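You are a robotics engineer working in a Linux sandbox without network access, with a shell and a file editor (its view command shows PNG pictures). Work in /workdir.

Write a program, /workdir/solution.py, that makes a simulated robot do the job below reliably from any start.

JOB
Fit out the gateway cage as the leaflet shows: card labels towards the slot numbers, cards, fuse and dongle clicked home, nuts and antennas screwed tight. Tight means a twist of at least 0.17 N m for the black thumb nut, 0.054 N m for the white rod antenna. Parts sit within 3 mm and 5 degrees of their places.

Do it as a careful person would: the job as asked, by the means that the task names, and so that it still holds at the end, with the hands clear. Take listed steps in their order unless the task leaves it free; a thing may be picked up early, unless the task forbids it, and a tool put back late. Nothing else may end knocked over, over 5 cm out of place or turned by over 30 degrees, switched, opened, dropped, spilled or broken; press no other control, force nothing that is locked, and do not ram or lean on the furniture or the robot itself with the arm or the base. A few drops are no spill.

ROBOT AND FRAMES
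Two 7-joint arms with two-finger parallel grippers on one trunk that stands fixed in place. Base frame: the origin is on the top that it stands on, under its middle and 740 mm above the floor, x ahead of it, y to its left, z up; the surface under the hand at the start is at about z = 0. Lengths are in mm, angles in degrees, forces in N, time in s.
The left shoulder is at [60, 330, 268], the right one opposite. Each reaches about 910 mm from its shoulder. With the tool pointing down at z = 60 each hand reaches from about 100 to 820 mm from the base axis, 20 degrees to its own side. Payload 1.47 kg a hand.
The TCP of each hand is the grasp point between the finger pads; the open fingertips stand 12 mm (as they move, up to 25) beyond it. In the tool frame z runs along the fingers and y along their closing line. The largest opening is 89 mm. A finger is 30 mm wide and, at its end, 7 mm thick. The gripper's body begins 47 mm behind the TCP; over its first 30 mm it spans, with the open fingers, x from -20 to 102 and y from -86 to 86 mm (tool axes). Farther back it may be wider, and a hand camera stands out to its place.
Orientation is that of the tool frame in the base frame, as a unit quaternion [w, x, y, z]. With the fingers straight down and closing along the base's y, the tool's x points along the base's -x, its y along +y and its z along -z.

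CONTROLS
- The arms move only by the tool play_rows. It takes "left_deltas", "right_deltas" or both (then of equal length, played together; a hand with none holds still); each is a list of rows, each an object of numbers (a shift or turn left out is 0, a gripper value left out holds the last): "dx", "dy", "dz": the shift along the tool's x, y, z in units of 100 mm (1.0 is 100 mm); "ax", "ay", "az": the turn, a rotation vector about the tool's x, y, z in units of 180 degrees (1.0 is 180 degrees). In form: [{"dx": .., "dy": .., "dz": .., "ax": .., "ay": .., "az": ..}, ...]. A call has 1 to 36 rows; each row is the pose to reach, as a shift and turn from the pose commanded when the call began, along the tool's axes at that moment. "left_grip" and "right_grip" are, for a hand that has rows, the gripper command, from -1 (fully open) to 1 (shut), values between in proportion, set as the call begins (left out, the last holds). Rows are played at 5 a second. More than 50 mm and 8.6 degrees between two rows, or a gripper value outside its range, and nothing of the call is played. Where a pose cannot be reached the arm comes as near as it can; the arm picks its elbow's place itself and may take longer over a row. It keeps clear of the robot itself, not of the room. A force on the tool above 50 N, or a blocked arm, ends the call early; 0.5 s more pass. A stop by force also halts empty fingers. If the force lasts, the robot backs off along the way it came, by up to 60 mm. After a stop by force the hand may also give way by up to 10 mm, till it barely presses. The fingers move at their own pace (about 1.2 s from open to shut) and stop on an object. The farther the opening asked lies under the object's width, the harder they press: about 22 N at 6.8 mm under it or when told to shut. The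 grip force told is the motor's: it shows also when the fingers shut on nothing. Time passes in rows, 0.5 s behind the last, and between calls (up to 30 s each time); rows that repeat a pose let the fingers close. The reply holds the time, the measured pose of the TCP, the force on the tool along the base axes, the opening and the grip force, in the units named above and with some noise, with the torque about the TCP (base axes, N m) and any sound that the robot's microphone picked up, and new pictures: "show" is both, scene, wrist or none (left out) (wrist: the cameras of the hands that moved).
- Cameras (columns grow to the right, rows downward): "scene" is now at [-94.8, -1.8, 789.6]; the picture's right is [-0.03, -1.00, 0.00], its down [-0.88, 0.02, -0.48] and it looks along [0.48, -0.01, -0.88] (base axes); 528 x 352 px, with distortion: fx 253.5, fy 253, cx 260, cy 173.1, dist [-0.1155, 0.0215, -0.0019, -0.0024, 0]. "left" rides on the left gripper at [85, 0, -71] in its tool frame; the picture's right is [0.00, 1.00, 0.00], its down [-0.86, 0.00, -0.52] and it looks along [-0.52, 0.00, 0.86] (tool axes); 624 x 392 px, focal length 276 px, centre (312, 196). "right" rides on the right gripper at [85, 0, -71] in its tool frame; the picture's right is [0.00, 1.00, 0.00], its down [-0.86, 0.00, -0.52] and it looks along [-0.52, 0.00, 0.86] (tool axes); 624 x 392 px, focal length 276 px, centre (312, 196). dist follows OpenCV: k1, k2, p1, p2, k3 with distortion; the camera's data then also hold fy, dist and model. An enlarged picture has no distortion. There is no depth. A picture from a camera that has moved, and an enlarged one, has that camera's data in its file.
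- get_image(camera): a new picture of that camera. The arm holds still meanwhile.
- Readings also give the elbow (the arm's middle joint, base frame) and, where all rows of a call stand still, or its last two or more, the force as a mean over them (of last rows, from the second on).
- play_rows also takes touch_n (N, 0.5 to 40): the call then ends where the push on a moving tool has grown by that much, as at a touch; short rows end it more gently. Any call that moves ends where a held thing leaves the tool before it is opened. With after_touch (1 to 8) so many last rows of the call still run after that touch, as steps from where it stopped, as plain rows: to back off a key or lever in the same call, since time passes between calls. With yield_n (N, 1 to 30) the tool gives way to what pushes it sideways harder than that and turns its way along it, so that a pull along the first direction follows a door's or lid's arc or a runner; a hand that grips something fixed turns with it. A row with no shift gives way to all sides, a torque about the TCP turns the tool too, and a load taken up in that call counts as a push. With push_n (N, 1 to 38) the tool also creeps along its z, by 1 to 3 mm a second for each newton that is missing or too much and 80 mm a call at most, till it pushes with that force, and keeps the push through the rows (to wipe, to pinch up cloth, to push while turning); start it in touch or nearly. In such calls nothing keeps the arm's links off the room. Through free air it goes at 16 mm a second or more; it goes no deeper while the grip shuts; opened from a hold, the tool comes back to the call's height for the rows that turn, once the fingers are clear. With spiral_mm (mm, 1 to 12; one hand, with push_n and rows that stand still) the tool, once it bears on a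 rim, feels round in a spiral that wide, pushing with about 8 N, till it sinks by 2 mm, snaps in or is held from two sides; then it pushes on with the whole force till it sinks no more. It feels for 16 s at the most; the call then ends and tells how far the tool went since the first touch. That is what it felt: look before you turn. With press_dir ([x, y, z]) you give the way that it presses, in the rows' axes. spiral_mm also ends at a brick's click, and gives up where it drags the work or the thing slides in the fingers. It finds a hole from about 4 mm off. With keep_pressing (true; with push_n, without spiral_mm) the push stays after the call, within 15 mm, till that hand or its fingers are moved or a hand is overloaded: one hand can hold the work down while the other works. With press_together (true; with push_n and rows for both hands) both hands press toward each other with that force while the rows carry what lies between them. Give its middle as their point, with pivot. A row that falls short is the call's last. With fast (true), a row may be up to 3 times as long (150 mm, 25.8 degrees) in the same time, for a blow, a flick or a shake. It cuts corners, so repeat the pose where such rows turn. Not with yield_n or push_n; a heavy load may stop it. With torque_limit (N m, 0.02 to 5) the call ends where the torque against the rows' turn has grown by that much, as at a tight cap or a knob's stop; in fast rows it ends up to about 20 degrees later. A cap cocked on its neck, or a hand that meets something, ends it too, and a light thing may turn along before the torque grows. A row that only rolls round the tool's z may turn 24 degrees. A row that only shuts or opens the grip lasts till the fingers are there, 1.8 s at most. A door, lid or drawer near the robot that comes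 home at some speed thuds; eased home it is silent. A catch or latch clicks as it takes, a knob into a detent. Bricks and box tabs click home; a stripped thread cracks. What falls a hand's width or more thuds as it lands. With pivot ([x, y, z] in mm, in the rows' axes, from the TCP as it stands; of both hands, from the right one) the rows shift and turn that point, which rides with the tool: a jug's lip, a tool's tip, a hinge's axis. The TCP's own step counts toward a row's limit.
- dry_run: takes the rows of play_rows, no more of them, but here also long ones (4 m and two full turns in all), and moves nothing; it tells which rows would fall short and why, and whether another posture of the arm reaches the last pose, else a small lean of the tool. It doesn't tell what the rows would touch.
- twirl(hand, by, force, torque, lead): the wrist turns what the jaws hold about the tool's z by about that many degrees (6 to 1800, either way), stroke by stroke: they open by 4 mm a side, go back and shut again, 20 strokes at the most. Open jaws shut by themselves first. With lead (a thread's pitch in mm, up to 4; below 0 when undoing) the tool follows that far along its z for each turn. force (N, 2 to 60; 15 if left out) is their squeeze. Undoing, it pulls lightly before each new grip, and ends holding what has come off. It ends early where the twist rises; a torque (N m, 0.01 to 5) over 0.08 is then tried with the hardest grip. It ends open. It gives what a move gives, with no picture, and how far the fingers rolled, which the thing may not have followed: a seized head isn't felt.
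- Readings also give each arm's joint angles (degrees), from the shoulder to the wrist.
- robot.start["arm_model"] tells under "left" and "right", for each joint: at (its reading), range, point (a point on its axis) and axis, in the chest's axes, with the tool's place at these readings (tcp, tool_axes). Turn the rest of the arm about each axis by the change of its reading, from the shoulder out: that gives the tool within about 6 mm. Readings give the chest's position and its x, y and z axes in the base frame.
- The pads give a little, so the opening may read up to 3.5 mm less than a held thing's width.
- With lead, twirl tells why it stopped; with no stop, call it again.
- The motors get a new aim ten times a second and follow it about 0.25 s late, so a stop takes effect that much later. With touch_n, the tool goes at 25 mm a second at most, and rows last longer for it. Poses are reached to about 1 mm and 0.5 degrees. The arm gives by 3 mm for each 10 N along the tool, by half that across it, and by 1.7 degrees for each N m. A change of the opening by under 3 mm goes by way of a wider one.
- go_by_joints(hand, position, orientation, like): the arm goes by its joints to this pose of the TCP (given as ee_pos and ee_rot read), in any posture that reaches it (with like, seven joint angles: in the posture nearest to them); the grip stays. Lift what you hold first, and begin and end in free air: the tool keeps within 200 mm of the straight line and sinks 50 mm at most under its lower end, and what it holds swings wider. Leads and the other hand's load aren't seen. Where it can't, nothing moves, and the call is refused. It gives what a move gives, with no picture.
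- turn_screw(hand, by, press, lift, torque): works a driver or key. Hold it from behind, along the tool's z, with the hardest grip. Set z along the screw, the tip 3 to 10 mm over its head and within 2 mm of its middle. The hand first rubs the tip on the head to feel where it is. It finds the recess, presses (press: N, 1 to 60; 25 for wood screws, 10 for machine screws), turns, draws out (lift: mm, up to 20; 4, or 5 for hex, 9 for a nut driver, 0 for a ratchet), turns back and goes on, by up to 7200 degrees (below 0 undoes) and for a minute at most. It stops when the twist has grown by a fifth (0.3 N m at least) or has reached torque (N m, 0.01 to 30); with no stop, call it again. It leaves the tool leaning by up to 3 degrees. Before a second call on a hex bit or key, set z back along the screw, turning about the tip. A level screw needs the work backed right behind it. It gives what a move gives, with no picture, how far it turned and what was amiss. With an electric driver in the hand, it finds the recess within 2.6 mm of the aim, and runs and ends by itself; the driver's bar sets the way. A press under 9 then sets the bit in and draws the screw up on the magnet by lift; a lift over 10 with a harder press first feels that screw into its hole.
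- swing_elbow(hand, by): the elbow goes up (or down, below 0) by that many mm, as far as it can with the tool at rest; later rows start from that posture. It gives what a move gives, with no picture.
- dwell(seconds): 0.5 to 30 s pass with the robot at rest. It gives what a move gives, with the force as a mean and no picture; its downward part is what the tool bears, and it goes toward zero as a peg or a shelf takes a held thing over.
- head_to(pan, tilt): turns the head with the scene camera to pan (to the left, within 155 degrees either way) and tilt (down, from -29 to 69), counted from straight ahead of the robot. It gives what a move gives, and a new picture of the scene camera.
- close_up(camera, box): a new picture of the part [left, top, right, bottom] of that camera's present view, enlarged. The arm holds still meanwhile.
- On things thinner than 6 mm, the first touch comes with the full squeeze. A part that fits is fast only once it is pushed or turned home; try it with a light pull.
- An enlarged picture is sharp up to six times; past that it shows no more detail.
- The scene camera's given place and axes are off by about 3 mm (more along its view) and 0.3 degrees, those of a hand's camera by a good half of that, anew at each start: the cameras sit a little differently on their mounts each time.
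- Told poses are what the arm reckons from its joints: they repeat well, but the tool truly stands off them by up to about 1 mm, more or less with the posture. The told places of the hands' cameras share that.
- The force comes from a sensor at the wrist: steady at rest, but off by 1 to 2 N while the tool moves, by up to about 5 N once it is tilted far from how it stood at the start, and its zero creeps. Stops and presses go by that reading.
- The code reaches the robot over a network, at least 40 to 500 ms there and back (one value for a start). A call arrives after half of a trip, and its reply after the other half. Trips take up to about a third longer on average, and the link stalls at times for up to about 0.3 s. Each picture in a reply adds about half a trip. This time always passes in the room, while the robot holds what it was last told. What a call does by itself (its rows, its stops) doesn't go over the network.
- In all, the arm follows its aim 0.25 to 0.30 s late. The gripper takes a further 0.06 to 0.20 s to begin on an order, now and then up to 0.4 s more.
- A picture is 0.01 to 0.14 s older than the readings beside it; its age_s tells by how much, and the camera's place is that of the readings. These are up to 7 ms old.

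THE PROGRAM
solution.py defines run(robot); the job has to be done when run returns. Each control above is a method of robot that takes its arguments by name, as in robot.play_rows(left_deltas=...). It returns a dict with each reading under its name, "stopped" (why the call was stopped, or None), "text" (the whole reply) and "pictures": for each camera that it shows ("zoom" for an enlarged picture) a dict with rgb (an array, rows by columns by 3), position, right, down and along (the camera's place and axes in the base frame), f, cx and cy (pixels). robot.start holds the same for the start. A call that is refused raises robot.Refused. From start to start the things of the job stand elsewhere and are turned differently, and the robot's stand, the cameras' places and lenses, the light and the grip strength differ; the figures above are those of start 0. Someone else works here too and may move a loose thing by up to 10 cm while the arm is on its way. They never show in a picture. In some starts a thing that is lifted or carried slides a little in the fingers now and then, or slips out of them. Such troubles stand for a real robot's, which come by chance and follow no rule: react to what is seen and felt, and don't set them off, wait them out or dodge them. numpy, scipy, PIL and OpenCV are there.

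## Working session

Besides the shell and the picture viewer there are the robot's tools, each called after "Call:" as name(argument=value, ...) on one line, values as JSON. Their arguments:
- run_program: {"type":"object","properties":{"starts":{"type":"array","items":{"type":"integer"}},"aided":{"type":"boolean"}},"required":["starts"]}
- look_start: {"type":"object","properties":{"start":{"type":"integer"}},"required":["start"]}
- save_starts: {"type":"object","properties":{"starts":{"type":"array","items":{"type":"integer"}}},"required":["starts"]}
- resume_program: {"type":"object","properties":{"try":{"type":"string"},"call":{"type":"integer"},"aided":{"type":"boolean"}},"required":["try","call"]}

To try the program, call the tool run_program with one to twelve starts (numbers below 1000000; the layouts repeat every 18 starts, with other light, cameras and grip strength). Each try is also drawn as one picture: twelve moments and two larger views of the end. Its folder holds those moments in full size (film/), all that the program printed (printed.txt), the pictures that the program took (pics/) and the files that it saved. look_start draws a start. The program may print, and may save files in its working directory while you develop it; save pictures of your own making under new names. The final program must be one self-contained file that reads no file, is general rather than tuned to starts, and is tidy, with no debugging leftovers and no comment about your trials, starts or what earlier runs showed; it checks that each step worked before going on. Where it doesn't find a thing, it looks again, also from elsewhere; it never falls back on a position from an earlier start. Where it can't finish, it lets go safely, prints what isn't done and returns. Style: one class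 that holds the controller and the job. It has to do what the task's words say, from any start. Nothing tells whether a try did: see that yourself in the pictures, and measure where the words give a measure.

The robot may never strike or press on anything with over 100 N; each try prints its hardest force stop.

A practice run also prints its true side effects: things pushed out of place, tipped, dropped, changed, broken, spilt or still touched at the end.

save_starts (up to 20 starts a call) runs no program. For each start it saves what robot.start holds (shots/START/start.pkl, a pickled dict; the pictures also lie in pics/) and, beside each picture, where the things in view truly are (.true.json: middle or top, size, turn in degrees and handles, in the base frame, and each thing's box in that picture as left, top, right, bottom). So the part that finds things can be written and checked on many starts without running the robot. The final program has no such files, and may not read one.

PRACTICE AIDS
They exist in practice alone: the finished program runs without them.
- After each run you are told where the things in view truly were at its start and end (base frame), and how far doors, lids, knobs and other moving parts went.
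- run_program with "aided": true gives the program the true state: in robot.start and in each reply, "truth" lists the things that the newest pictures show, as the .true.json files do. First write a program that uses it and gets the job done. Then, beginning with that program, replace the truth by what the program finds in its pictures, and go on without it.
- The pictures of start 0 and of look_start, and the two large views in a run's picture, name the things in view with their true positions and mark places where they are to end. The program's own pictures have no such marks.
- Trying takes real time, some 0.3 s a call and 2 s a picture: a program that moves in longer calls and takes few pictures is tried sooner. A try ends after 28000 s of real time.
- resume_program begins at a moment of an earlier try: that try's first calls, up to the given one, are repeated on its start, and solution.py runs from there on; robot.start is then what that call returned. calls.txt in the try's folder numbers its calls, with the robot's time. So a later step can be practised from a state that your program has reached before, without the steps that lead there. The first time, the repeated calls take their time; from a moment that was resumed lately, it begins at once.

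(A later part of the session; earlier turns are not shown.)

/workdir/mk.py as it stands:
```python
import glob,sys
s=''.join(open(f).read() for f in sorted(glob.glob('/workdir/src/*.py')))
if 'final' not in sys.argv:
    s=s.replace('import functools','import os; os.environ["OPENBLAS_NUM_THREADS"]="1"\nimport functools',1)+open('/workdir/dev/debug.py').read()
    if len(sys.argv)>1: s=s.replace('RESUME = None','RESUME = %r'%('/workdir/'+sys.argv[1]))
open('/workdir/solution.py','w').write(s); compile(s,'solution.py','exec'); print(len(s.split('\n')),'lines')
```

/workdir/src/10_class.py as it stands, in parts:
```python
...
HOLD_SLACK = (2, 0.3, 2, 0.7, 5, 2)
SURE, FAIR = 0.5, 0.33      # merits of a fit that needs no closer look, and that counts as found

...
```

```bash
cd /workdir && cat src/30_looking.py src/40_handling.py
```

```text
    # ------------------------------------------------------------ looking

    def size_up_room(self):
        """Finds the table's edges, which have walls and a shelf beside them, and the leaflet."""
        pictures = [straightened(self.call("head_to", pan=pan, tilt=58)["pictures"]["scene"]) for pan in (40, 0, -40)]
        self.table = low, high = table_corners(pictures)
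        self.room = joined([boxes((-900, 1200, -1500, 1500, -50, 0), (high[X], 1200, -1500, 1500, 0, 1500),
                                  (-900, 1200, high[Y] - 5, 1500, 0, 1500), (low[X] + 200, 1200, -1500, low[Y] - 35, 0, 1500)),
                            moved(leaflet_pose(pictures, low, high), LEAFLET.solid) + [0, 0, 0, 0, 8], MAST,
                            *[moved(shift(*arm.shoulder), COLUMN) for arm in self.arms.values()]])

    def snap(self, hand, points=None, margin=10.0):
        """A picture from a hand's camera, enlarged round the points if there are any."""
        if points is None:
            picture = self.call("get_image", camera=hand)["pictures"][hand]
        else:
            self.call("dwell", seconds=0.5)
            whole = self.robot.start["pictures"][hand]
            size = np.array(whole["rgb"].shape[1::-1])
            local = placed(inv(self.tool(hand) @ HAND_CAMERA), points)
            scale = whole["f"] / np.maximum(local[:, Z:], 30)
            uv = [whole["cx"], whole["cy"]] + scale * local[:, :2]
            low, high = np.clip((uv - margin * scale).min(0), 0, size), np.clip((uv + margin * scale).max(0), 0, size)
            half = size / 2 * np.clip(((high - low) / size).max(), 0.2, 0.98)
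            middle = np.clip((low + high) / 2, half, size - half)
            box = np.round([middle - half, middle + half]).astype(int).ravel().tolist()
            picture = self.call("close_up", camera=hand, box=box)["pictures"]["zoom"]
        blockers = joined([moved(self.tool(hand), finger_boxes(self.opening(hand)) + [0, 0, 0, 0, 0.7]),
                           *self.arm_boxes(OTHER[hand])])
        return Record(hand=hand, picture=picture, blockers=blockers)

    def view_of(self, shot):
        arm = self.arms[shot.hand]
        if arm.gains is None:
            arm.gains = white_balance([shot.picture, self.robot.start["pictures"][shot.hand]])
        return make_view(shot.picture, camera_pose(shot.picture) @ arm.camera_error, arm.gains, shot.blockers)

    def view_thing(self, hand, thing, margin=10.0):
        return self.view_of(self.snap(hand, placed(thing.pose, thing.shape.edges.point), margin))

    def aim_camera(self, target, eyes, penalty, worst=150.0):
        """Brings a camera to the best of the eye points, facing the target; gives its hand, or None."""
        cameras = shift(*eyes.T)
        cameras[:, :3, :3] = Rotation.from_rotvec(np.pi * unit(unit(target - eyes) + [1e-6, 0, 1])).as_matrix()
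        rolls = np.array([turn(Z, roll) @ turn(X, -pitch) for roll in range(0, 360, 30) for pitch in (3, 14)])
        chains = (cameras[:, None] @ rolls @ inv(HAND_CAMERA)).reshape(-1, 1, 4, 4)
        for hand in HANDS[::1 if target[Y] > 0 else -1]:
            options = self.options(hand, chains, np.repeat(penalty, len(rolls)))
            options = list(itertools.islice(itertools.takewhile(lambda option: option.cost < worst, options), 17))
            if options:
                self.park(OTHER[hand])
                if self.take_up(options):
                    return hand
        return None

    def survey(self, low, high):
        """Pictures from above of a part of the table."""
        xs, ys = (np.linspace(low[k], high[k], int((high[k] - low[k]) / 175) + 2) for k in (X, Y))
        offsets = np.array([(x, y, 340) for x in (-170, -85, 0, 85) for y in (-100, 0, 100)], float)
        shots = []
        for row, y in enumerate(ys):
            for x in xs[::1 if row % 2 else -1]:
                target = np.array([x, y, 0])
                hand = self.aim_camera(target, target + offsets, 0.25 * norm(offsets[:, :2]), 75)
                if hand:
                    shots.append(self.snap(hand))
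        return shots

    def close_views(self, thing, count):
        """Enlarged views of a thing from directions that differ and show much of it."""
        middle, views = middle_of(thing), []
        tilt, heading, distance = (values.ravel() for values in np.meshgrid(
            (10, 24, 36), range(0, 360, 30), np.array([245, 295]) + max(thing.shape.radius - 80, 0)))
        directions = (turn(Z, heading) @ turn(Y, tilt))[:, :3, Z]
        eyes = middle + distance[:, None] * directions
        points = placed(thing.pose, self.random.permutation(thing.shape.edges.point)[:80])
        others = self.surroundings(thing, part="opaque")
        penalty = np.array([70 * hidden(eye, points, others).mean() for eye in eyes]) + 15 * (tilt < 20) + 0.1 * distance - 24
        for _ in range(count):
            hand = self.aim_camera(middle, eyes, penalty)
            if hand:
                views.append(self.view_thing(hand, thing, 14))
                penalty += 120 * np.maximum(directions @ unit(views[-1].eye - middle) - 0.7, 0)
        return views

    def judge(self, thing, views, slack, scales):
        """Fits a thing to views from where it is thought to be, a card either way round."""
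        shape, others = thing.shape, self.surroundings(thing, part="opaque")
        proof = evidence(shape, views, middle_of(thing), shape.radius + 12)
        best = fit(shape, thing.pose, proof, others, slack, scales, 1500)
        if "card" in thing.kind and scales[0] > 2:
            best = max((fit(shape, best.pose @ turn(Z, yaw), proof, others, slack, scales[1:], 6000) for yaw in (0, 180)),
                       key=lambda result: result.score * colour_match(shape, result.pose, views, others) ** 0.5)
        best.merit = best.score * colour_match(shape, best.pose, views, others) ** 0.5 * best.total / (best.total + 10)
        return best

    def inspect(self, thing, count=2):
        """Looks closely where a thing is thought to be; corrects its pose and gives the views, if it is there."""
        views = self.close_views(thing, count)
        result = self.judge(thing, views, loose_slack(thing.kind), (5, 2.5, 1.2, 0.6, 0.3))
        if result.merit < FAIR:
            return None
        thing.pose = result.pose
        return views

    def pick_out(self, thing, volume, views, tries, sure=SURE):
        """Settles on the likeliest place of a thing in a survey that stands a closer look."""
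        thing.pose, refuted = None, []
        for candidate in candidates(thing.kind, volume, views, self.surroundings()):
            thing.pose = candidate.pose
            if candidate.merit > 0.15 and len(refuted) < tries and all(norm(middle_of(thing) - old) > 8 for old in refuted):
                refuted.append(middle_of(thing))
                if candidate.merit > sure or self.inspect(thing):
                    return True
        thing.pose = None
        return False

    def calibrate(self, hand):
        """Finds how a camera sits on its hand, from views of the cage as the wrist rolls."""
        over = shift(*self.cage.pose[:2, 3], 215) @ turn(Z, np.arange(0, 360, 30)) @ turn(X, 180)
        chains = np.vstack([shift(x, 0, z) @ over for x in (0, -40, 40) for z in (0, 40)])[:, None]
        sweep = boxes((-115, 115, -115, 115, -130, -60), (-60, 60, -60, 60, -60, 25))
        self.park(OTHER[hand])
        for option in itertools.islice(self.options(hand, chains, np.repeat([0, 5, 5, 10, 5, 10], 12), sweep), 1):
            views = [self.view_thing(hand, self.cage) for roll in (-150, -90, -30, 30, 90, 150)
                     if self.travel(hand, np.append(option.joints[0][:6], roll))]
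            self.arms[hand].camera_error, self.cage.pose = mount_error(
                CAGE, levelled(self.cage.pose), evidence(CAGE, views), boxes(), (5, 5, 0.5, 0.1, 0.1, 3))

    def take_stock(self):
        """Surveys the table, calibrates the cameras and finds all things that show."""
        low, high = self.table
        shots = self.survey(low + [130, 170], high - [130, 170])
        for hand, arm in self.arms.items():
            arm.gains = white_balance([shot.picture for shot in shots if shot.hand == hand] + [self.robot.start["pictures"][hand]])
        views = [self.view_of(shot) for shot in shots]
        if not self.pick_out(self.cage, look_volume(views, low + 15, high - 15), views, 3, 0.2):
            raise RuntimeError("the cage isn't to be seen")
        for hand in HANDS:
            self.calibrate(hand)
        views = [self.view_of(shot) for shot in shots]
        volume = look_volume(views, low + 15, high - 15)
        for tray in self.trays:
            self.pick_out(tray, volume, views, 1, 0.15)
        for thing in sorted(self.steps, key=lambda thing: PLAINEST_FIRST.index(thing.kind)):
            self.pick_out(thing, volume, views, 3)

    def locate(self, thing):
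        """Close views of a thing: where it was, else around there, else anywhere on the table."""
        views = thing.pose is not None and self.inspect(thing)
        centre = self.table.mean(0) if thing.pose is None else middle_of(thing)[:2]
        for reach in (2000,) if thing.pose is None else (110, 2000):
            if not views:
                low, high = np.clip([centre - reach, centre + reach], *self.table + [[110], [-110]])
                survey = [self.view_of(shot) for shot in self.survey(low, high)]
                volume = look_volume(survey, *np.clip([low - 130, high + 130], *self.table + [[15], [-15]]))
                views = self.pick_out(thing, volume, survey, 4) and self.inspect(thing)
        if not views:
            raise RuntimeError(f"the {thing.name} isn't to be seen")
        return views

    # ------------------------------------------------------------ picking up and handing over

    def seat_of(self, thing):
        return thing.host.pose @ thing.seat

    def fitting_cost(self, hand, thing, grasps, width):
        """How awkward it is to set a thing into its seat with each grasp; infinite where it can't be done."""
        turns = like_turns(thing.kind)[::3 if thing.kind in ROUND else 1]
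        tools = (self.seat_of(thing) @ turns[:, None] @ grasps).reshape(-1, 4, 4)
        room = gap(moved(tools, hand_boxes(width + 6)), self.surroundings(thing), 4)
        strain = self.postures(hand, np.array([tools, shift(z=110) @ tools]))[1].max(0).min(-1)
        return np.where(room > 0.8, strain + 4 * (4 - room), np.inf).reshape(len(turns), -1).min(0)

    def free_grasps(self, thing):
        """The grasps from above that have room where a thing lies, with the cost of how tight it is."""
        others, rows = self.surroundings(thing), []
        for family in grasp_families(thing.kind):
            tools = thing.pose @ family.poses
            slant = np.degrees(np.arccos(np.clip(-tools[:, Z, Z], -1, 1)))
            cost = family.cost + 0.008 * slant ** 2
            index = np.flatnonzero(slant < 62)
            index = index[np.argsort((cost + np.minimum(family.final, HANDOVER + family.shared))[index])[:500]]
            for spare in (14, 6) if len(index) else ():
                opening = min(family.width + spare, WIDE_OPEN)
                swept = joined([hand_boxes(family.width)[:5:4], hand_boxes(opening), moved(shift(z=-25), hand_boxes(opening))])
                room = gap(moved(tools[index], swept), others, 5)
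                rows += [Record(pose=family.poses[i], width=family.width, opening=opening, final=family.final[i],
                                shared=family.shared[i], cost=cost[i] + (5 - clear) ** 2 + 14 - spare)
                         for i, clear in zip(index, room) if clear > 0.7]
        return rows

    def pick_options(self, thing):
        """Ways to pick a thing up with either hand, best first; a handover adds to the cost."""
        grasps, found = self.free_grasps(thing), []
        for hand in HANDS if grasps else ():
            onward = np.array([HANDOVER + grasp.shared for grasp in grasps])
            direct = sorted((i for i, grasp in enumerate(grasps) if grasp.final < np.inf),
                            key=lambda i: grasps[i].cost + grasps[i].final)[:120]
            for width in {grasps[i].width for i in direct}:
                alike = [i for i in direct if grasps[i].width == width]
                cost = self.fitting_cost(hand, thing, np.array([grasps[i].pose for i in alike]), width)
                onward[alike] = np.minimum(onward[alike], cost + [grasps[i].final for i in alike])
            tools = thing.pose @ np.array([grasp.pose for grasp in grasps])
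            penalty = onward + [grasp.cost for grasp in grasps]
            for failed in thing.failed:
                penalty += 40 * np.exp(-np.add(*apart(failed, tools)) / 15)
            before = tools @ shift(z=-STANDOFF)
            chains = np.stack([shift(z=CRUISE + 35 - before[:, Z, 3]) @ before, tools,
                               shift(z=CRUISE - foot(thing.shape, thing.pose)) @ tools], 1)
            for option in itertools.islice(self.options(hand, chains, penalty, hand_boxes(45)), 40):
                option.grasp = grasps[option.index]
                found.append(option)
        return sorted(found, key=lambda option: option.cost)

    def pick_up(self, thing):
        """Finds a thing, grasps it and lifts it clear; gives the hand that holds it."""
        views = self.locate(thing)
        for option in self.pick_options(thing)[::8]:
            hand, grasp = option.hand, option.grasp
            self.park(OTHER[hand])
            self.grip(hand, grasp.opening)
            if self.travel(hand, option.joints[0]):
                break
        else:
            raise RuntimeError(f"there is no way to grasp the {thing.name}")
        self.insist(self.glide(hand, thing.pose @ grasp.pose @ shift(z=-STANDOFF), pace=10, touch_n=8))
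        self.last_look(hand, thing, views)
        thing.failed.append(thing.pose @ grasp.pose)
        self.seize(hand, thing, grasp)
        self.insist(self.glide(hand, shift(z=40) @ self.tool(hand), pace=6))
        self.rise(hand)
        self.check_hold(hand)
        thing.failed.pop()
        return hand

    def last_look(self, hand, thing, views):
        """Makes sure, from just before a grasp, that the thing is still where the views showed it."""
        view = self.view_thing(hand, thing)
        thing.pose = self.judge(thing, views + [view], (3, 3, 3, 3, 3, 3), (2, 1, 0.5)).pose
        result = self.judge(thing, [view], (0.5, 0.5, 0.5, 0.5, 0.5, 0.5), (1, 0.5, 0.3))
        if result.total > 30 and result.score < 0.3:
            raise RuntimeError(f"the {thing.name} has moved")
        thing.pose = result.pose

    def seize(self, hand, thing, grasp):
        goal = thing.pose @ grasp.pose
        self.insist(self.glide(hand, goal @ shift(z=8 - STANDOFF), touch_n=8))
        if self.glide(hand, goal, pace=4, touch_n=6)["stopped"]:
            if apart(self.tool(hand), goal)[0] > 2.5:
                self.glide(hand, self.tool(hand) @ shift(z=-STANDOFF))
                raise RuntimeError(f"the fingers met something beside the {thing.name}")
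            self.glide(hand, self.tool(hand) @ shift(z=-2.5))
        self.grip(hand, 0)
        if not -4.5 < self.opening(hand) - grasp.width < 2.5:
            self.grip(hand, grasp.opening)
            self.glide(hand, self.tool(hand) @ shift(z=-STANDOFF))
            raise RuntimeError(f"the fingers missed the {thing.name}")
        self.held[hand] = Record(thing=thing, mount=inv(grasp.pose), width=grasp.width, view=None)

    def let_go(self, hand, back):
        """Opens the fingers a little and draws them back along themselves."""
        held, self.held[hand] = self.held[hand], None
        self.grip(hand, held.width + 9)
        self.insist(self.glide(hand, self.tool(hand) @ shift(z=-back), pace=10))

    def check_hold(self, hand):
        """Sees how a thing now sits in the fingers."""
        held = self.held[hand]
        thing = held.thing
        thing.pose = self.tool(hand) @ held.mount
        held.view = self.view_thing(hand, thing, 6)
        tool, others = self.tool(hand), self.surroundings(part="opaque")
        proof, pads = evidence(thing.shape, [held.view]), shift(z=fingertip(held.width) - 8)

        def attempt(slide, scales):
            mount = pads @ slide @ inv(pads) @ held.mount
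            return fit(thing.shape, tool @ mount, proof, others, HOLD_SLACK, scales, 1500, frame=inv(mount) @ pads)

        best = attempt(np.eye(4), (1.5, 0.7, 0.3, 0.2))
        if best.score < 0.55:
            slides = [shift(z=z) @ turn(Y, angle) for z in (0, 5) for angle in (0, -8, 8, -18, 18, -30, 30)]
            best = max([best] + [attempt(slide, (4, 2, 1, 0.5, 0.2)) for slide in slides], key=lambda result: result.score)
        if best.score < 0.3:
            raise RuntimeError(f"the {thing.name} isn't in the fingers as it should be")
        held.mount, thing.pose = inv(tool) @ best.pose, best.pose

    def ready_to_fit(self, hand):
        held = self.held[hand]
        steep = -held.mount[Z, Z] > np.cos(np.radians(20 if held.thing.kind in ("nut", "antenna") else 52))
        return steep and self.fitting_cost(hand, held.thing, inv(held.mount)[None], held.width)[0] < np.inf

    def second_grasps(self, giver):
        """The best grasps that a held thing leaves free for the other hand."""
        held, rows = self.held[giver], []
        first = moved(inv(held.mount), joined([hand_boxes(held.width), finger_boxes(min(held.width + 9, WIDE_OPEN))]))
        for family in grasp_families(held.thing.kind):
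            opening = min(family.width + 10, WIDE_OPEN)
            cost = family.cost + np.minimum(family.final, HANDOVER + family.shared)
            index = np.flatnonzero(family.poses[:, :3, Z] @ held.mount[Z, :3] < 0.55)
            index = index[np.argsort(cost[index])[:200]]
            room = gap(moved(family.poses[index], hand_boxes(opening)), first, 3)
            rows += [Record(pose=family.poses[i], width=family.width, opening=opening, cost=cost[i] + 3 * (3 - clear))
                     for i, clear in zip(index, room) if clear > 1]
        return sorted(rows, key=lambda row: row.cost)[:6]

    def meetings(self, giver):
        """Yields postures in which both hands can be at the held thing, low over a clear part of the table."""
        taker, held, grasps = OTHER[giver], self.held[giver], self.second_grasps(giver)
        fixed = joined([self.surroundings(), CLUTTER])
        spots = np.array([shift(x, y, z) for x in (220, 290, 360, 430) for y in range(-200, 201, 100) for z in (190, 250)])
        over_cage = 120 - gap(moved(spots, boxes((-1, 1, -1, 1, -300, 0))), moved(self.cage.pose, CAGE.solid), 120)
        aims = np.array([turn(Z, heading + (-90 if giver == "left" else 90)) @ turn(Y, 90 + dip) @ turn(Z, roll)
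                         for heading in (-35, 0, 35) for dip in (25, 45, 65) for roll in range(0, 360, 30)])
        tools = (spots[:, None] @ aims).reshape(-1, 4, 4)
        cost = self.postures(giver, tools)[1].min(-1) + np.repeat(0.2 * over_cage + 0.1 * spots[:, Z, 3], len(aims))
        cost[lowest_point(moved(tools, self.load_boxes(giver))) < CRUISE - 8] = np.inf
        index = np.argsort(cost)[:1500]
        takes = (tools[index] @ held.mount)[:, None] @ np.array([grasp.pose for grasp in grasps]).reshape(-1, 4, 4)
        cost = cost[index, None] + self.postures(taker, takes)[1].min(-1) + [grasp.cost for grasp in grasps]
        for flat in np.argsort(cost, axis=None)[:min(np.isfinite(cost).sum(), 300)]:
            i, k = np.unravel_index(flat, cost.shape)
            give, take = tools[index[i]], takes[i, k]
            giving = next(self.options(giver, np.array([[give, give @ shift(z=-60)]])), None)
            if giving:
                around = joined([fixed, self.arm_boxes(giver, giving.joints[0])[0]])
                chain = np.array([[take @ shift(z=-50), take]])
                taking = next(self.options(taker, chain, 0, hand_boxes(grasps[k].opening), around), None)
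                if taking:
                    yield giving, taking, grasps[k]

    def hand_over(self, giver):
        """Passes a thing to the other hand, in a better grasp; gives that hand."""
        taker, thing = OTHER[giver], self.held[giver].thing
        for giving, taking, grasp in itertools.islice(self.meetings(giver), 0, 20, 5):
            if self.travel(giver, giving.joints[0]):
                self.grip(taker, grasp.opening)
                if self.travel(taker, taking.joints[0]):
                    break
        else:
            raise RuntimeError(f"the hands can't meet at the {thing.name}")
        self.check_hold(giver)
        self.insist(self.glide(taker, thing.pose @ grasp.pose @ shift(z=-STANDOFF), touch_n=8))
        self.last_look(taker, thing, [self.held[giver].view])
        self.seize(taker, thing, grasp)
        self.let_go(giver, 60)
        self.park(giver)
        self.check_hold(taker)
        return taker
```

```bash
cd /workdir && cat src/50_fitting.py dev/debug.py dev/mock2.py; ls dev runs data
```

```text
    # ------------------------------------------------------------ fitting the parts

    def nearest_seat(self, thing):
        """A thing's seat, turned the way that is nearest to how the thing now stands."""
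        seat = self.seat_of(thing)
        if thing.kind in ROUND:
            local = inv(seat) @ thing.pose
            return seat @ turn(Z, np.degrees(np.arctan2(local[Y, X] - local[X, Y], local[X, X] + local[Y, Y])))
        seats = seat @ like_turns(thing.kind)
        return seats[apart(thing.pose, seats)[1].argmin()]

    def height(self, hand):
        """How high the held thing stands over its seat."""
        held = self.held[hand]
        return (inv(self.seat_of(held.thing)) @ self.tool(hand) @ held.mount)[Z, 3]

    def tool_for(self, hand, height, offset=(0, 0)):
        """The tool's pose that holds the thing at a height over its seat."""
        held = self.held[hand]
        held.thing.pose = self.tool(hand) @ held.mount
        return self.nearest_seat(held.thing) @ shift(*offset, height) @ inv(held.mount)

    def move_cage(self, pose):
        change = pose @ inv(self.cage.pose)
        for thing in self.things:
            if thing.fitted or thing is self.cage:
                thing.pose = change @ thing.pose

    def sight_seat(self, hand, thing):
        """Sees anew where the cage, and the card that takes the thing, stand."""
        in_hand = moved(self.tool(hand), self.load_boxes(hand))
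        for target in [self.cage] + [thing.host] * (thing.host is not self.cage):
            view = self.view_thing(hand, target)
            view.blockers = joined([view.blockers, in_hand[len(hand_boxes(0)):] + [0, 0, 0, 0, 1]])
            loose = 3 if target is self.cage else 0.5
            result = self.judge(target, [view], (loose, loose, 0.3, 0.05, 0.05, loose), (min(loose, 2), 0.6, 0.3, 0.2))
            if result.score < 0.35:
                raise RuntimeError(f"the {target.name} isn't where it was")
            if target is self.cage:
                self.move_cage(result.pose)
            target.pose = result.pose

    def bring_over(self, hand):
        """Carries the held thing to just over its seat, and lines it up by sight."""
        held = self.held[hand]
        thing = held.thing
        tools = self.seat_of(thing) @ like_turns(thing.kind) @ inv(held.mount)
        room = gap(moved(tools, hand_boxes(held.width + 9)), self.surroundings(), 4)
        lift = CRUISE + 10 * thing.kind.endswith("antenna") - lowest_point(moved(tools, self.load_boxes(hand)))
        if not self.take_up(self.options(hand, np.stack([shift(z=lift) @ tools, tools], 1), 10 * (4 - room))):
            raise RuntimeError(f"there is no way to the seat of the {thing.name}")
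        for _ in range(5):
            self.check_hold(hand)
            self.sight_seat(hand, thing)
            goal = self.tool_for(hand, ENTRY.get(thing.kind, 68.1) + 4)
            distance, angle = apart(self.tool(hand), goal)
            self.insist(self.glide(hand, goal, pace=8, rest=2, touch_n=8))
            if distance < 1 and angle < 1:
                return

    def insert(self, hand):
        thing = self.held[hand].thing
        entry = ENTRY.get(thing.kind, 68.1)
        self.glide(hand, self.tool_for(hand, entry - 12), pace=1.5, touch_n=5)
        self.say(f"h {self.height(hand):.1f}")
        if self.height(hand) > entry - 5:
            raise SystemExit
        self.glide(hand, self.tool_for(hand, 0), pace=4, touch_n=8)
        self.say(f"h {self.height(hand):.1f}")
        for _ in range(8):
            self.glide(hand, shift(z=-1.5) @ self.tool(hand), rest=2)
            self.say(f"h {self.height(hand):.1f}")
            if self.force(hand)[Z] > 28:
                break
        self.let_go(hand, 30)
        thing.pose, thing.fitted = self.seat_of(thing), True
        self.rise(hand)
        result = self.judge(thing, [self.view_thing(hand, thing)], (1, 1, 3, 1, 1, 1), (2, 1, 0.5, 0.3))
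        self.say(f"seated {untwist(inv(thing.pose) @ result.pose).round(2)}")

    def work(self):
        self.size_up_room()
        for hand in HANDS:
            self.grip(hand, 0)
        self.take_stock()
        for thing in self.steps[:9]:
            self.say(thing.name)
            hand = self.pick_up(thing)
            while not self.ready_to_fit(hand):
                hand = self.hand_over(hand)
            self.bring_over(hand)
            self.insert(hand)


def run(robot):
    CageFitter(robot).work()


# ======== development only
import os, pickle, time, traceback
cv2.setNumThreads(1)
np.set_printoptions(precision=1, suppress=True, linewidth=200)
DEG = np.array([1, 1, 1, 57.3, 57.3, 57.3])
def _overlay(v, shape, pose, others):
    im = (255 * (v.rgb / 255.) ** .8).astype(np.uint8)
    i, P, m = outline(shape, pose, v.eye, joined([others, v.blockers]))
    for u in project(v, placed(pose, P))[0]:
        if abs(u).max() < 3000: cv2.circle(im, (int(u[0] * 16), int(u[1] * 16)), 12, (255, 0, 255), -1, cv2.LINE_AA, 4)
    return im
class Debug(CageFitter):
    n = 0
    def log(s, *a):
        with open('log.txt', 'a') as f: print(s.n, '%.0f' % s.state['time'], *a, file=f)
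    def say(s, t): s.log('SAY', t)
    def call(s, control, **k):
        s.n += 1
        try: r = super().call(control, **k)
        except s.robot.Refused as e: s.log('REFUSED', control, e); raise
        h = k.get('hand') or ('left' if 'left_deltas' in k else 'right' if 'right_deltas' in k else None)
        extra = [l for l in r['text'].split('\n') if l and not l.startswith(('time', 'left_', 'right_', 'chest', 'head'))]
        if h:
            a = {x: y for x, y in k.items() if x not in ('hand', 'position', 'orientation', 'like') and 'deltas' not in x}
            d = np.array(list(k[h + '_deltas'][-1].values())) * [100, 100, 100, 180, 180, 180] if control == 'play_rows' else s.joints(h).round()
            s.log(' .', control[:4], h[0], d, a, '@', s.tool(h)[:3, 3], 'F', s.force(h), 'w', s.state[h + '_gripper_width'], s.state[h + '_finger_force'], 'Tz', s.state[h + '_torque'][2], '|', r['stopped'] or '', extra)
        elif any('ound' in l for l in extra): s.log(' .', control, extra)
        return r
    def view_of(s, shot):
        v = super().view_of(shot); v.rgb = shot.picture['rgb']; return v
    def draw(s, tag, views, thing, pose):
        os.makedirs('dbg', exist_ok=True)
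        if views: cv2.imwrite('dbg/%04d_%s_%s.jpg' % (s.n, tag, thing.kind[:3]), np.hstack([_overlay(v, thing.shape, pose, s.surroundings(thing, part='opaque')) for v in views[-3:]])[..., ::-1])
    def judge(s, thing, views, slack, scales):
        r = super().judge(thing, views, slack, scales)
        s.log('JUDGE', thing.name, len(views), 'merit %.2f score %.2f n %d' % (r.merit, r.score, r.total), 'at', placed(r.pose, thing.shape.centre[None])[0], 'up %.2f' % r.pose[2, 2], 'moved', untwist(inv(thing.pose) @ r.pose) * DEG)
        s.draw('j%d' % len(views), views, thing, r.pose); return r
    def check_hold(s, hand):
        held = s.held[hand]; m = held.mount
        try: super().check_hold(hand)
        finally:
            r = fit(held.thing.shape, s.tool(hand) @ held.mount, evidence(held.thing.shape, [held.view]), s.surroundings(part='opaque'), (.001,) * 6, (.2,), 1500)
            s.log('HOLD', held.thing.name, 'score %.2f n %d' % (r.score, r.total), 'change(tool)', untwist(shift(z=-16) @ held.mount @ inv(m) @ shift(z=16)) * DEG); s.draw('hold', [held.view], held.thing, r.pose)
    def calibrate(s, hand):
        super().calibrate(hand); s.log('CAL', hand, (untwist(s.arms[hand].camera_error) * DEG * 10), s.cage.pose[:3, 3])
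    def dump(s):
        d = {k: v for k, v in vars(s).items() if k not in ('robot', 'state')}
        d['start0'] = s.robot.start; d['st'] = {k: v for k, v in s.state.items() if k != 'pictures'}
        pickle.dump(d, open('state%04d.pkl' % s.n, 'wb')); s.log('DUMP cpu %.0f' % time.process_time())
    def pick_up(s, thing):
        s.dump(); return super().pick_up(thing)
    def pick_options(s, thing):
        o = super().pick_options(thing)
        s.log('PICK', thing.name, len(o), *([o[0].hand, 'cost %.0f' % o[0].cost, 'w', o[0].grasp.width, o[0].grasp.opening, (o[0].grasp.pose @ shift(z=fingertip(o[0].grasp.width)))[:3, 3], o[0].grasp.pose[:3, 2], o[0].joints[1]] if o else []))
        return o
RESUME = None
def run(robot):
    if RESUME:
        d = pickle.load(open(RESUME, 'rb')); now = dict(robot.start); robot.start.update(d.pop('start0'))
        job = Debug(robot); job.state = {**d.pop('st'), **now}; vars(job).update(d)
        job.size_up_room = job.take_stock = lambda: None
    else: job = Debug(robot)
    try: job.work()
    except BaseException: job.log(traceback.format_exc()); print(traceback.format_exc()[-300:])
    job.dump()
"""kinematic check of the planning with true poses"""
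import sys,os,pickle,time
sys.path.insert(0,'/workdir')
from solution import *
class Mock:
    class Refused(Exception): pass
    def __init__(s,n): s.start=pickle.load(open(f'/workdir/shots/{n}/start.pkl','rb'))
    def go_by_joints(s,hand,position,orientation,like):
        return {hand+'_ee_pos':position,hand+'_ee_rot':orientation,hand+'_joint angles':like,'stopped':None}
RM=pickle.load(open('/workdir/data/room.pkl','rb'))
import solution
def setup(n):
    J=CageFitter(Mock(n)); lo,hi,L=RM[n]
    solution.table_corners=lambda p:np.array([lo,hi]); solution.leaflet_pose=lambda *a:L; solution.straightened=lambda p:p
    J.robot.head_to=lambda **k:{'pictures':{'scene':0}}; J.size_up_room()
    G=pickle.load(open(f'/workdir/data/gt{n}.pkl','rb'))
    for t in J.things:
        for i,g in enumerate(G):
            if g[0]==t.kind: t.pose=G.pop(i)[1]; break
    ox,oy=round((lo[0]+50)/50)*50,round((lo[1]+756)/50)*50
    J.trays[0].pose=shift(356+ox,225+oy)@turn(Z,-90);J.trays[1].pose=shift(356+ox,-345+oy)@turn(Z,-90)
    b=J.steps[9]; b.pose=shift(z=11.5)@levelled(b.pose)
    return J
def put(J,h,q):
    p=J.link_poses(h,q)[-1]; J.state.update(J.robot.go_by_joints(h,p[:3,3],np.roll(Rotation.from_matrix(p[:3,:3]).as_quat(),1),q))
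if __name__=='__main__':
  for n in map(int,sys.argv[1:]):
    J=setup(n); out=[]; t0=time.time()
    for t in J.steps:
        if t.pose is None: continue
        try:
            O=J.pick_options(t)
            for o in O[::8]:
                J.park(OTHER[o.hand]); J.state[o.hand+'_gripper_width']=o.grasp.opening
                if J.travel(o.hand,o.joints[0]): break
            else: raise RuntimeError('NOPICK%d/%d'%(len(O),len(J.free_grasps(t))))
            h=o.hand; put(J,h,o.joints[2]); J.held[h]=Record(thing=t,mount=inv(o.grasp.pose),width=o.grasp.width); J.state[h+'_gripper_width']=o.grasp.width; tag=h[0]+'%.0f'%o.cost
            while not J.ready_to_fit(h):
                if len(tag)>18: raise RuntimeError('LOOP')
                for a,b,g in itertools.islice(J.meetings(h),0,20,5):
                    J.state[b.hand+'_gripper_width']=g.opening
                    if J.travel(h,a.joints[0]) and J.travel(b.hand,b.joints[0]): break
                else: raise RuntimeError('NOMEET')
                put(J,h,a.joints[1]);put(J,b.hand,b.joints[1]);J.held[h]=None;J.held[b.hand]=Record(thing=t,mount=inv(g.pose),width=g.width);J.park(h);h=b.hand;tag+='>%.0f'%(a.cost+b.cost)
            J.check_hold=lambda h:1/0
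            try: J.bring_over(h)
            except ZeroDivisionError: pass
        except RuntimeError as e: tag='!!%s %s'%(e,middle_of(t).round())
        out.append(t.kind[:3]+':'+tag); J.held=dict.fromkeys(HANDS); t.pose=J.seat_of(t); t.fitted=True
    print(n,' '.join(out),'t%.0f'%(time.time()-t0),flush=True)
data:
0.pkl
1.pkl
10.pkl
11.pkl
12.pkl
13.pkl
14.pkl
15.pkl
16.pkl
17.pkl
2.pkl
3.pkl
4.pkl
5.pkl
6.pkl
7.pkl
8.pkl
9.pkl
col.npy
cor.pkl
gt0.pkl
gt1.pkl
gt10.pkl
gt11.pkl
gt12.pkl
gt13.pkl
gt14.pkl
gt15.pkl
gt16.pkl
gt17.pkl
gt2.pkl
gt3.pkl
gt4.pkl
gt5.pkl
gt6.pkl
gt7.pkl
gt8.pkl
gt9.pkl
room.pkl
truth.pkl

dev:
base.py
debug.py
e1.py
e2.py
kin.py
lib0.py
lib1.py
mkdata.py
mkgt.py
mock.py
mock2.py
t10.py
t11.py
t12.py
t13.py
t14.py
t2.py
t3.py
t4.py
t5.py
t6.py
t7.py
t8.py
t9.py
vu.py

runs:
002_start1
003_start0
004_start0
005_start0
006_start0
007_start14
008_start0
009_start0
009_start6
010_start1
010_start2
010_start3
010_start4
010_start5
010_start7
010_start8
010_start9
011_start10
011_start11
011_start12
011_start13
011_start14
011_start15
011_start16
011_start17
```

```bash
cd /workdir && python - <<'E'
import re
p='src/10_class.py'
s=open(p).read()
s=s.replace('SURE, FAIR =','ENTRY = {"lock bar": 21.2, "nut": 12.6, "fuse": 10.0, "dongle": 9.0, "antenna": 7.0}\nSURE, FAIR =')
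open(p,'w').write(s)
E
python mk.py
```

```text
1607 lines
```

Call:
run_program(starts=[0,3])

```text
start 0: the program ran to its end; ended at 290 s after 169 calls; force stops 0; side effects: none; picture: runs/012_start0/film.png
truly, at the start (base frame, mm): gateway cage middle [336.0, -60.0, 51.0], turned -90.0 degrees; white dust filter middle [408.0, -421.0, 48.0], turned -90.0 degrees; fan cassette middle [397.0, -336.0, 48.0], turned -36.0 degrees; lock bar middle [264.0, 224.0, 16.0], turned -90.0 degrees; red supply card middle [408.0, 185.0, 48.0], turned -90.0 degrees; green input card middle [206.0, -186.0, 12.0], turned 167.0 degrees; yellow radio card middle [489.0, 351.0, 49.0], turned 133.0 degrees; black logic card middle [429.0, -201.0, 38.0], turned -89.0 degrees; green input card middle [359.0, 130.0, 48.0], turned -73.0 degrees; blue network card middle [485.0, 60.0, 12.0], turned -25.0 degrees; orange radio card middle [408.0, 224.0, 48.0], turned -90.0 degrees; black thumb nut middle [189.0, -48.0, 9.0], turned -115.0 degrees; black thumb nut middle [163.0, 206.0, 9.0], turned 164.0 degrees; brown fuse carrier middle [486.0, -75.0, 17.0], turned -39.0 degrees; purple licence dongle middle [286.0, -370.0, 26.0], turned -90.0 degrees; white rod antenna middle [286.0, -265.0, 36.0], turned -90.0 degrees
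truly, at the end (base frame, mm): gateway cage middle [336.0, -60.0, 51.0], turned -90.0 degrees; white dust filter middle [408.0, -421.0, 48.0], turned -90.0 degrees; fan cassette middle [397.0, -336.0, 48.0], turned -36.0 degrees; lock bar middle [264.0, 224.0, 16.0], turned -90.0 degrees; red supply card middle [408.0, 185.0, 48.0], turned -90.0 degrees; green input card middle [206.0, -186.0, 12.0], turned 165.0 degrees; yellow radio card middle [489.0, 351.0, 49.0], turned 133.0 degrees; black logic card middle [429.0, -201.0, 38.0], turned -89.0 degrees; green input card middle [359.0, 130.0, 48.0], turned -73.0 degrees; blue network card middle [485.0, 60.0, 12.0], turned -25.0 degrees; orange radio card middle [408.0, 224.0, 48.0], turned -90.0 degrees; black thumb nut middle [189.0, -48.0, 9.0], turned -115.0 degrees; black thumb nut middle [163.0, 206.0, 9.0], turned 164.0 degrees; brown fuse carrier middle [486.0, -75.0, 17.0], turned -39.0 degrees; purple licence dongle middle [286.0, -370.0, 26.0], turned -90.0 degrees; white rod antenna middle [286.0, -265.0, 36.0], turned -90.0 degrees
^^^^^^^^^^^^^^^^^^^^^^^^^^^^^^^^^^^^^^^^^^^^^^^^^^^^^
  File "solution.py", line 908, in insist
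    raise RuntimeError(f"a move was stopped: {reply['stopped']}")
RuntimeError: a move was stopped: stopped in row 1 (right hand): the held thing left the tool; the commanded pose is now the measured one

start 3: the program ran to its end; ended at 363 s after 228 calls; force stops 0; side effects: cc filter is still touched; picture: runs/012_start3/film.png
truly, at the start (base frame, mm): gateway cage middle [303.0, -186.0, 51.0], turned -97.0 degrees; white dust filter middle [408.0, -521.0, 48.0], turned -90.0 degrees; fan cassette middle [408.0, -465.0, 48.0], turned -90.0 degrees; lock bar middle [264.0, 125.0, 16.0], turned -90.0 degrees; red supply card middle [474.0, -92.0, 14.0], turned -145.0 degrees; green input card middle [408.0, -365.0, 48.0], turned -90.0 degrees; yellow radio card middle [174.0, 171.0, 8.0], turned -179.0 degrees; black logic card middle [357.0, -582.0, 12.0], turned -95.0 degrees; green input card middle [534.0, 213.0, 8.0], turned -172.0 degrees; blue network card middle [411.0, 30.0, 48.0], turned 88.0 degrees; orange radio card middle [408.0, 125.0, 48.0], turned -90.0 degrees; black thumb nut middle [314.0, 38.0, 13.0], turned 19.0 degrees; black thumb nut middle [313.0, 155.0, 13.0], turned -96.0 degrees; brown fuse carrier middle [333.0, -417.0, 21.0], turned 2.0 degrees; purple licence dongle middle [286.0, -470.0, 26.0], turned -90.0 degrees; white rod antenna middle [286.0, -365.0, 36.0], turned -90.0 degrees
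truly, at the end (base frame, mm): gateway cage middle [303.0, -186.0, 51.0], turned -97.0 degrees; white dust filter middle [315.0, -89.0, 118.0], turned -97.0 degrees; fan cassette middle [313.0, -108.0, 54.0], turned 83.0 degrees; lock bar middle [264.0, 125.0, 16.0], turned -90.0 degrees; red supply card middle [474.0, -92.0, 14.0], turned -145.0 degrees; green input card middle [408.0, -365.0, 48.0], turned -90.0 degrees; yellow radio card middle [174.0, 171.0, 8.0], turned -179.0 degrees; black logic card middle [357.0, -582.0, 12.0], turned -95.0 degrees; green input card middle [534.0, 213.0, 8.0], turned -172.0 degrees; blue network card middle [411.0, 30.0, 48.0], turned 88.0 degrees; orange radio card middle [408.0, 125.0, 48.0], turned -90.0 degrees; black thumb nut middle [314.0, 38.0, 13.0], turned 19.0 degrees; black thumb nut middle [313.0, 155.0, 13.0], turned -96.0 degrees; brown fuse carrier middle [333.0, -417.0, 21.0], turned 2.0 degrees; purple licence dongle middle [286.0, -470.0, 26.0], turned -90.0 degrees; white rod antenna middle [286.0, -365.0, 36.0], turned -90.0 degrees
Traceback (most recent call last):
  File "solution.py", line 1604, in run
    try: job.work()
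         ~~~~~~~~^^
  File "solution.py", line 1535, in work
    self.insert(hand)
    ~~~~~~~~~~~^^^^^^
  File "solution.py", line 1510, in insert
    raise SystemExit
SystemExit
```

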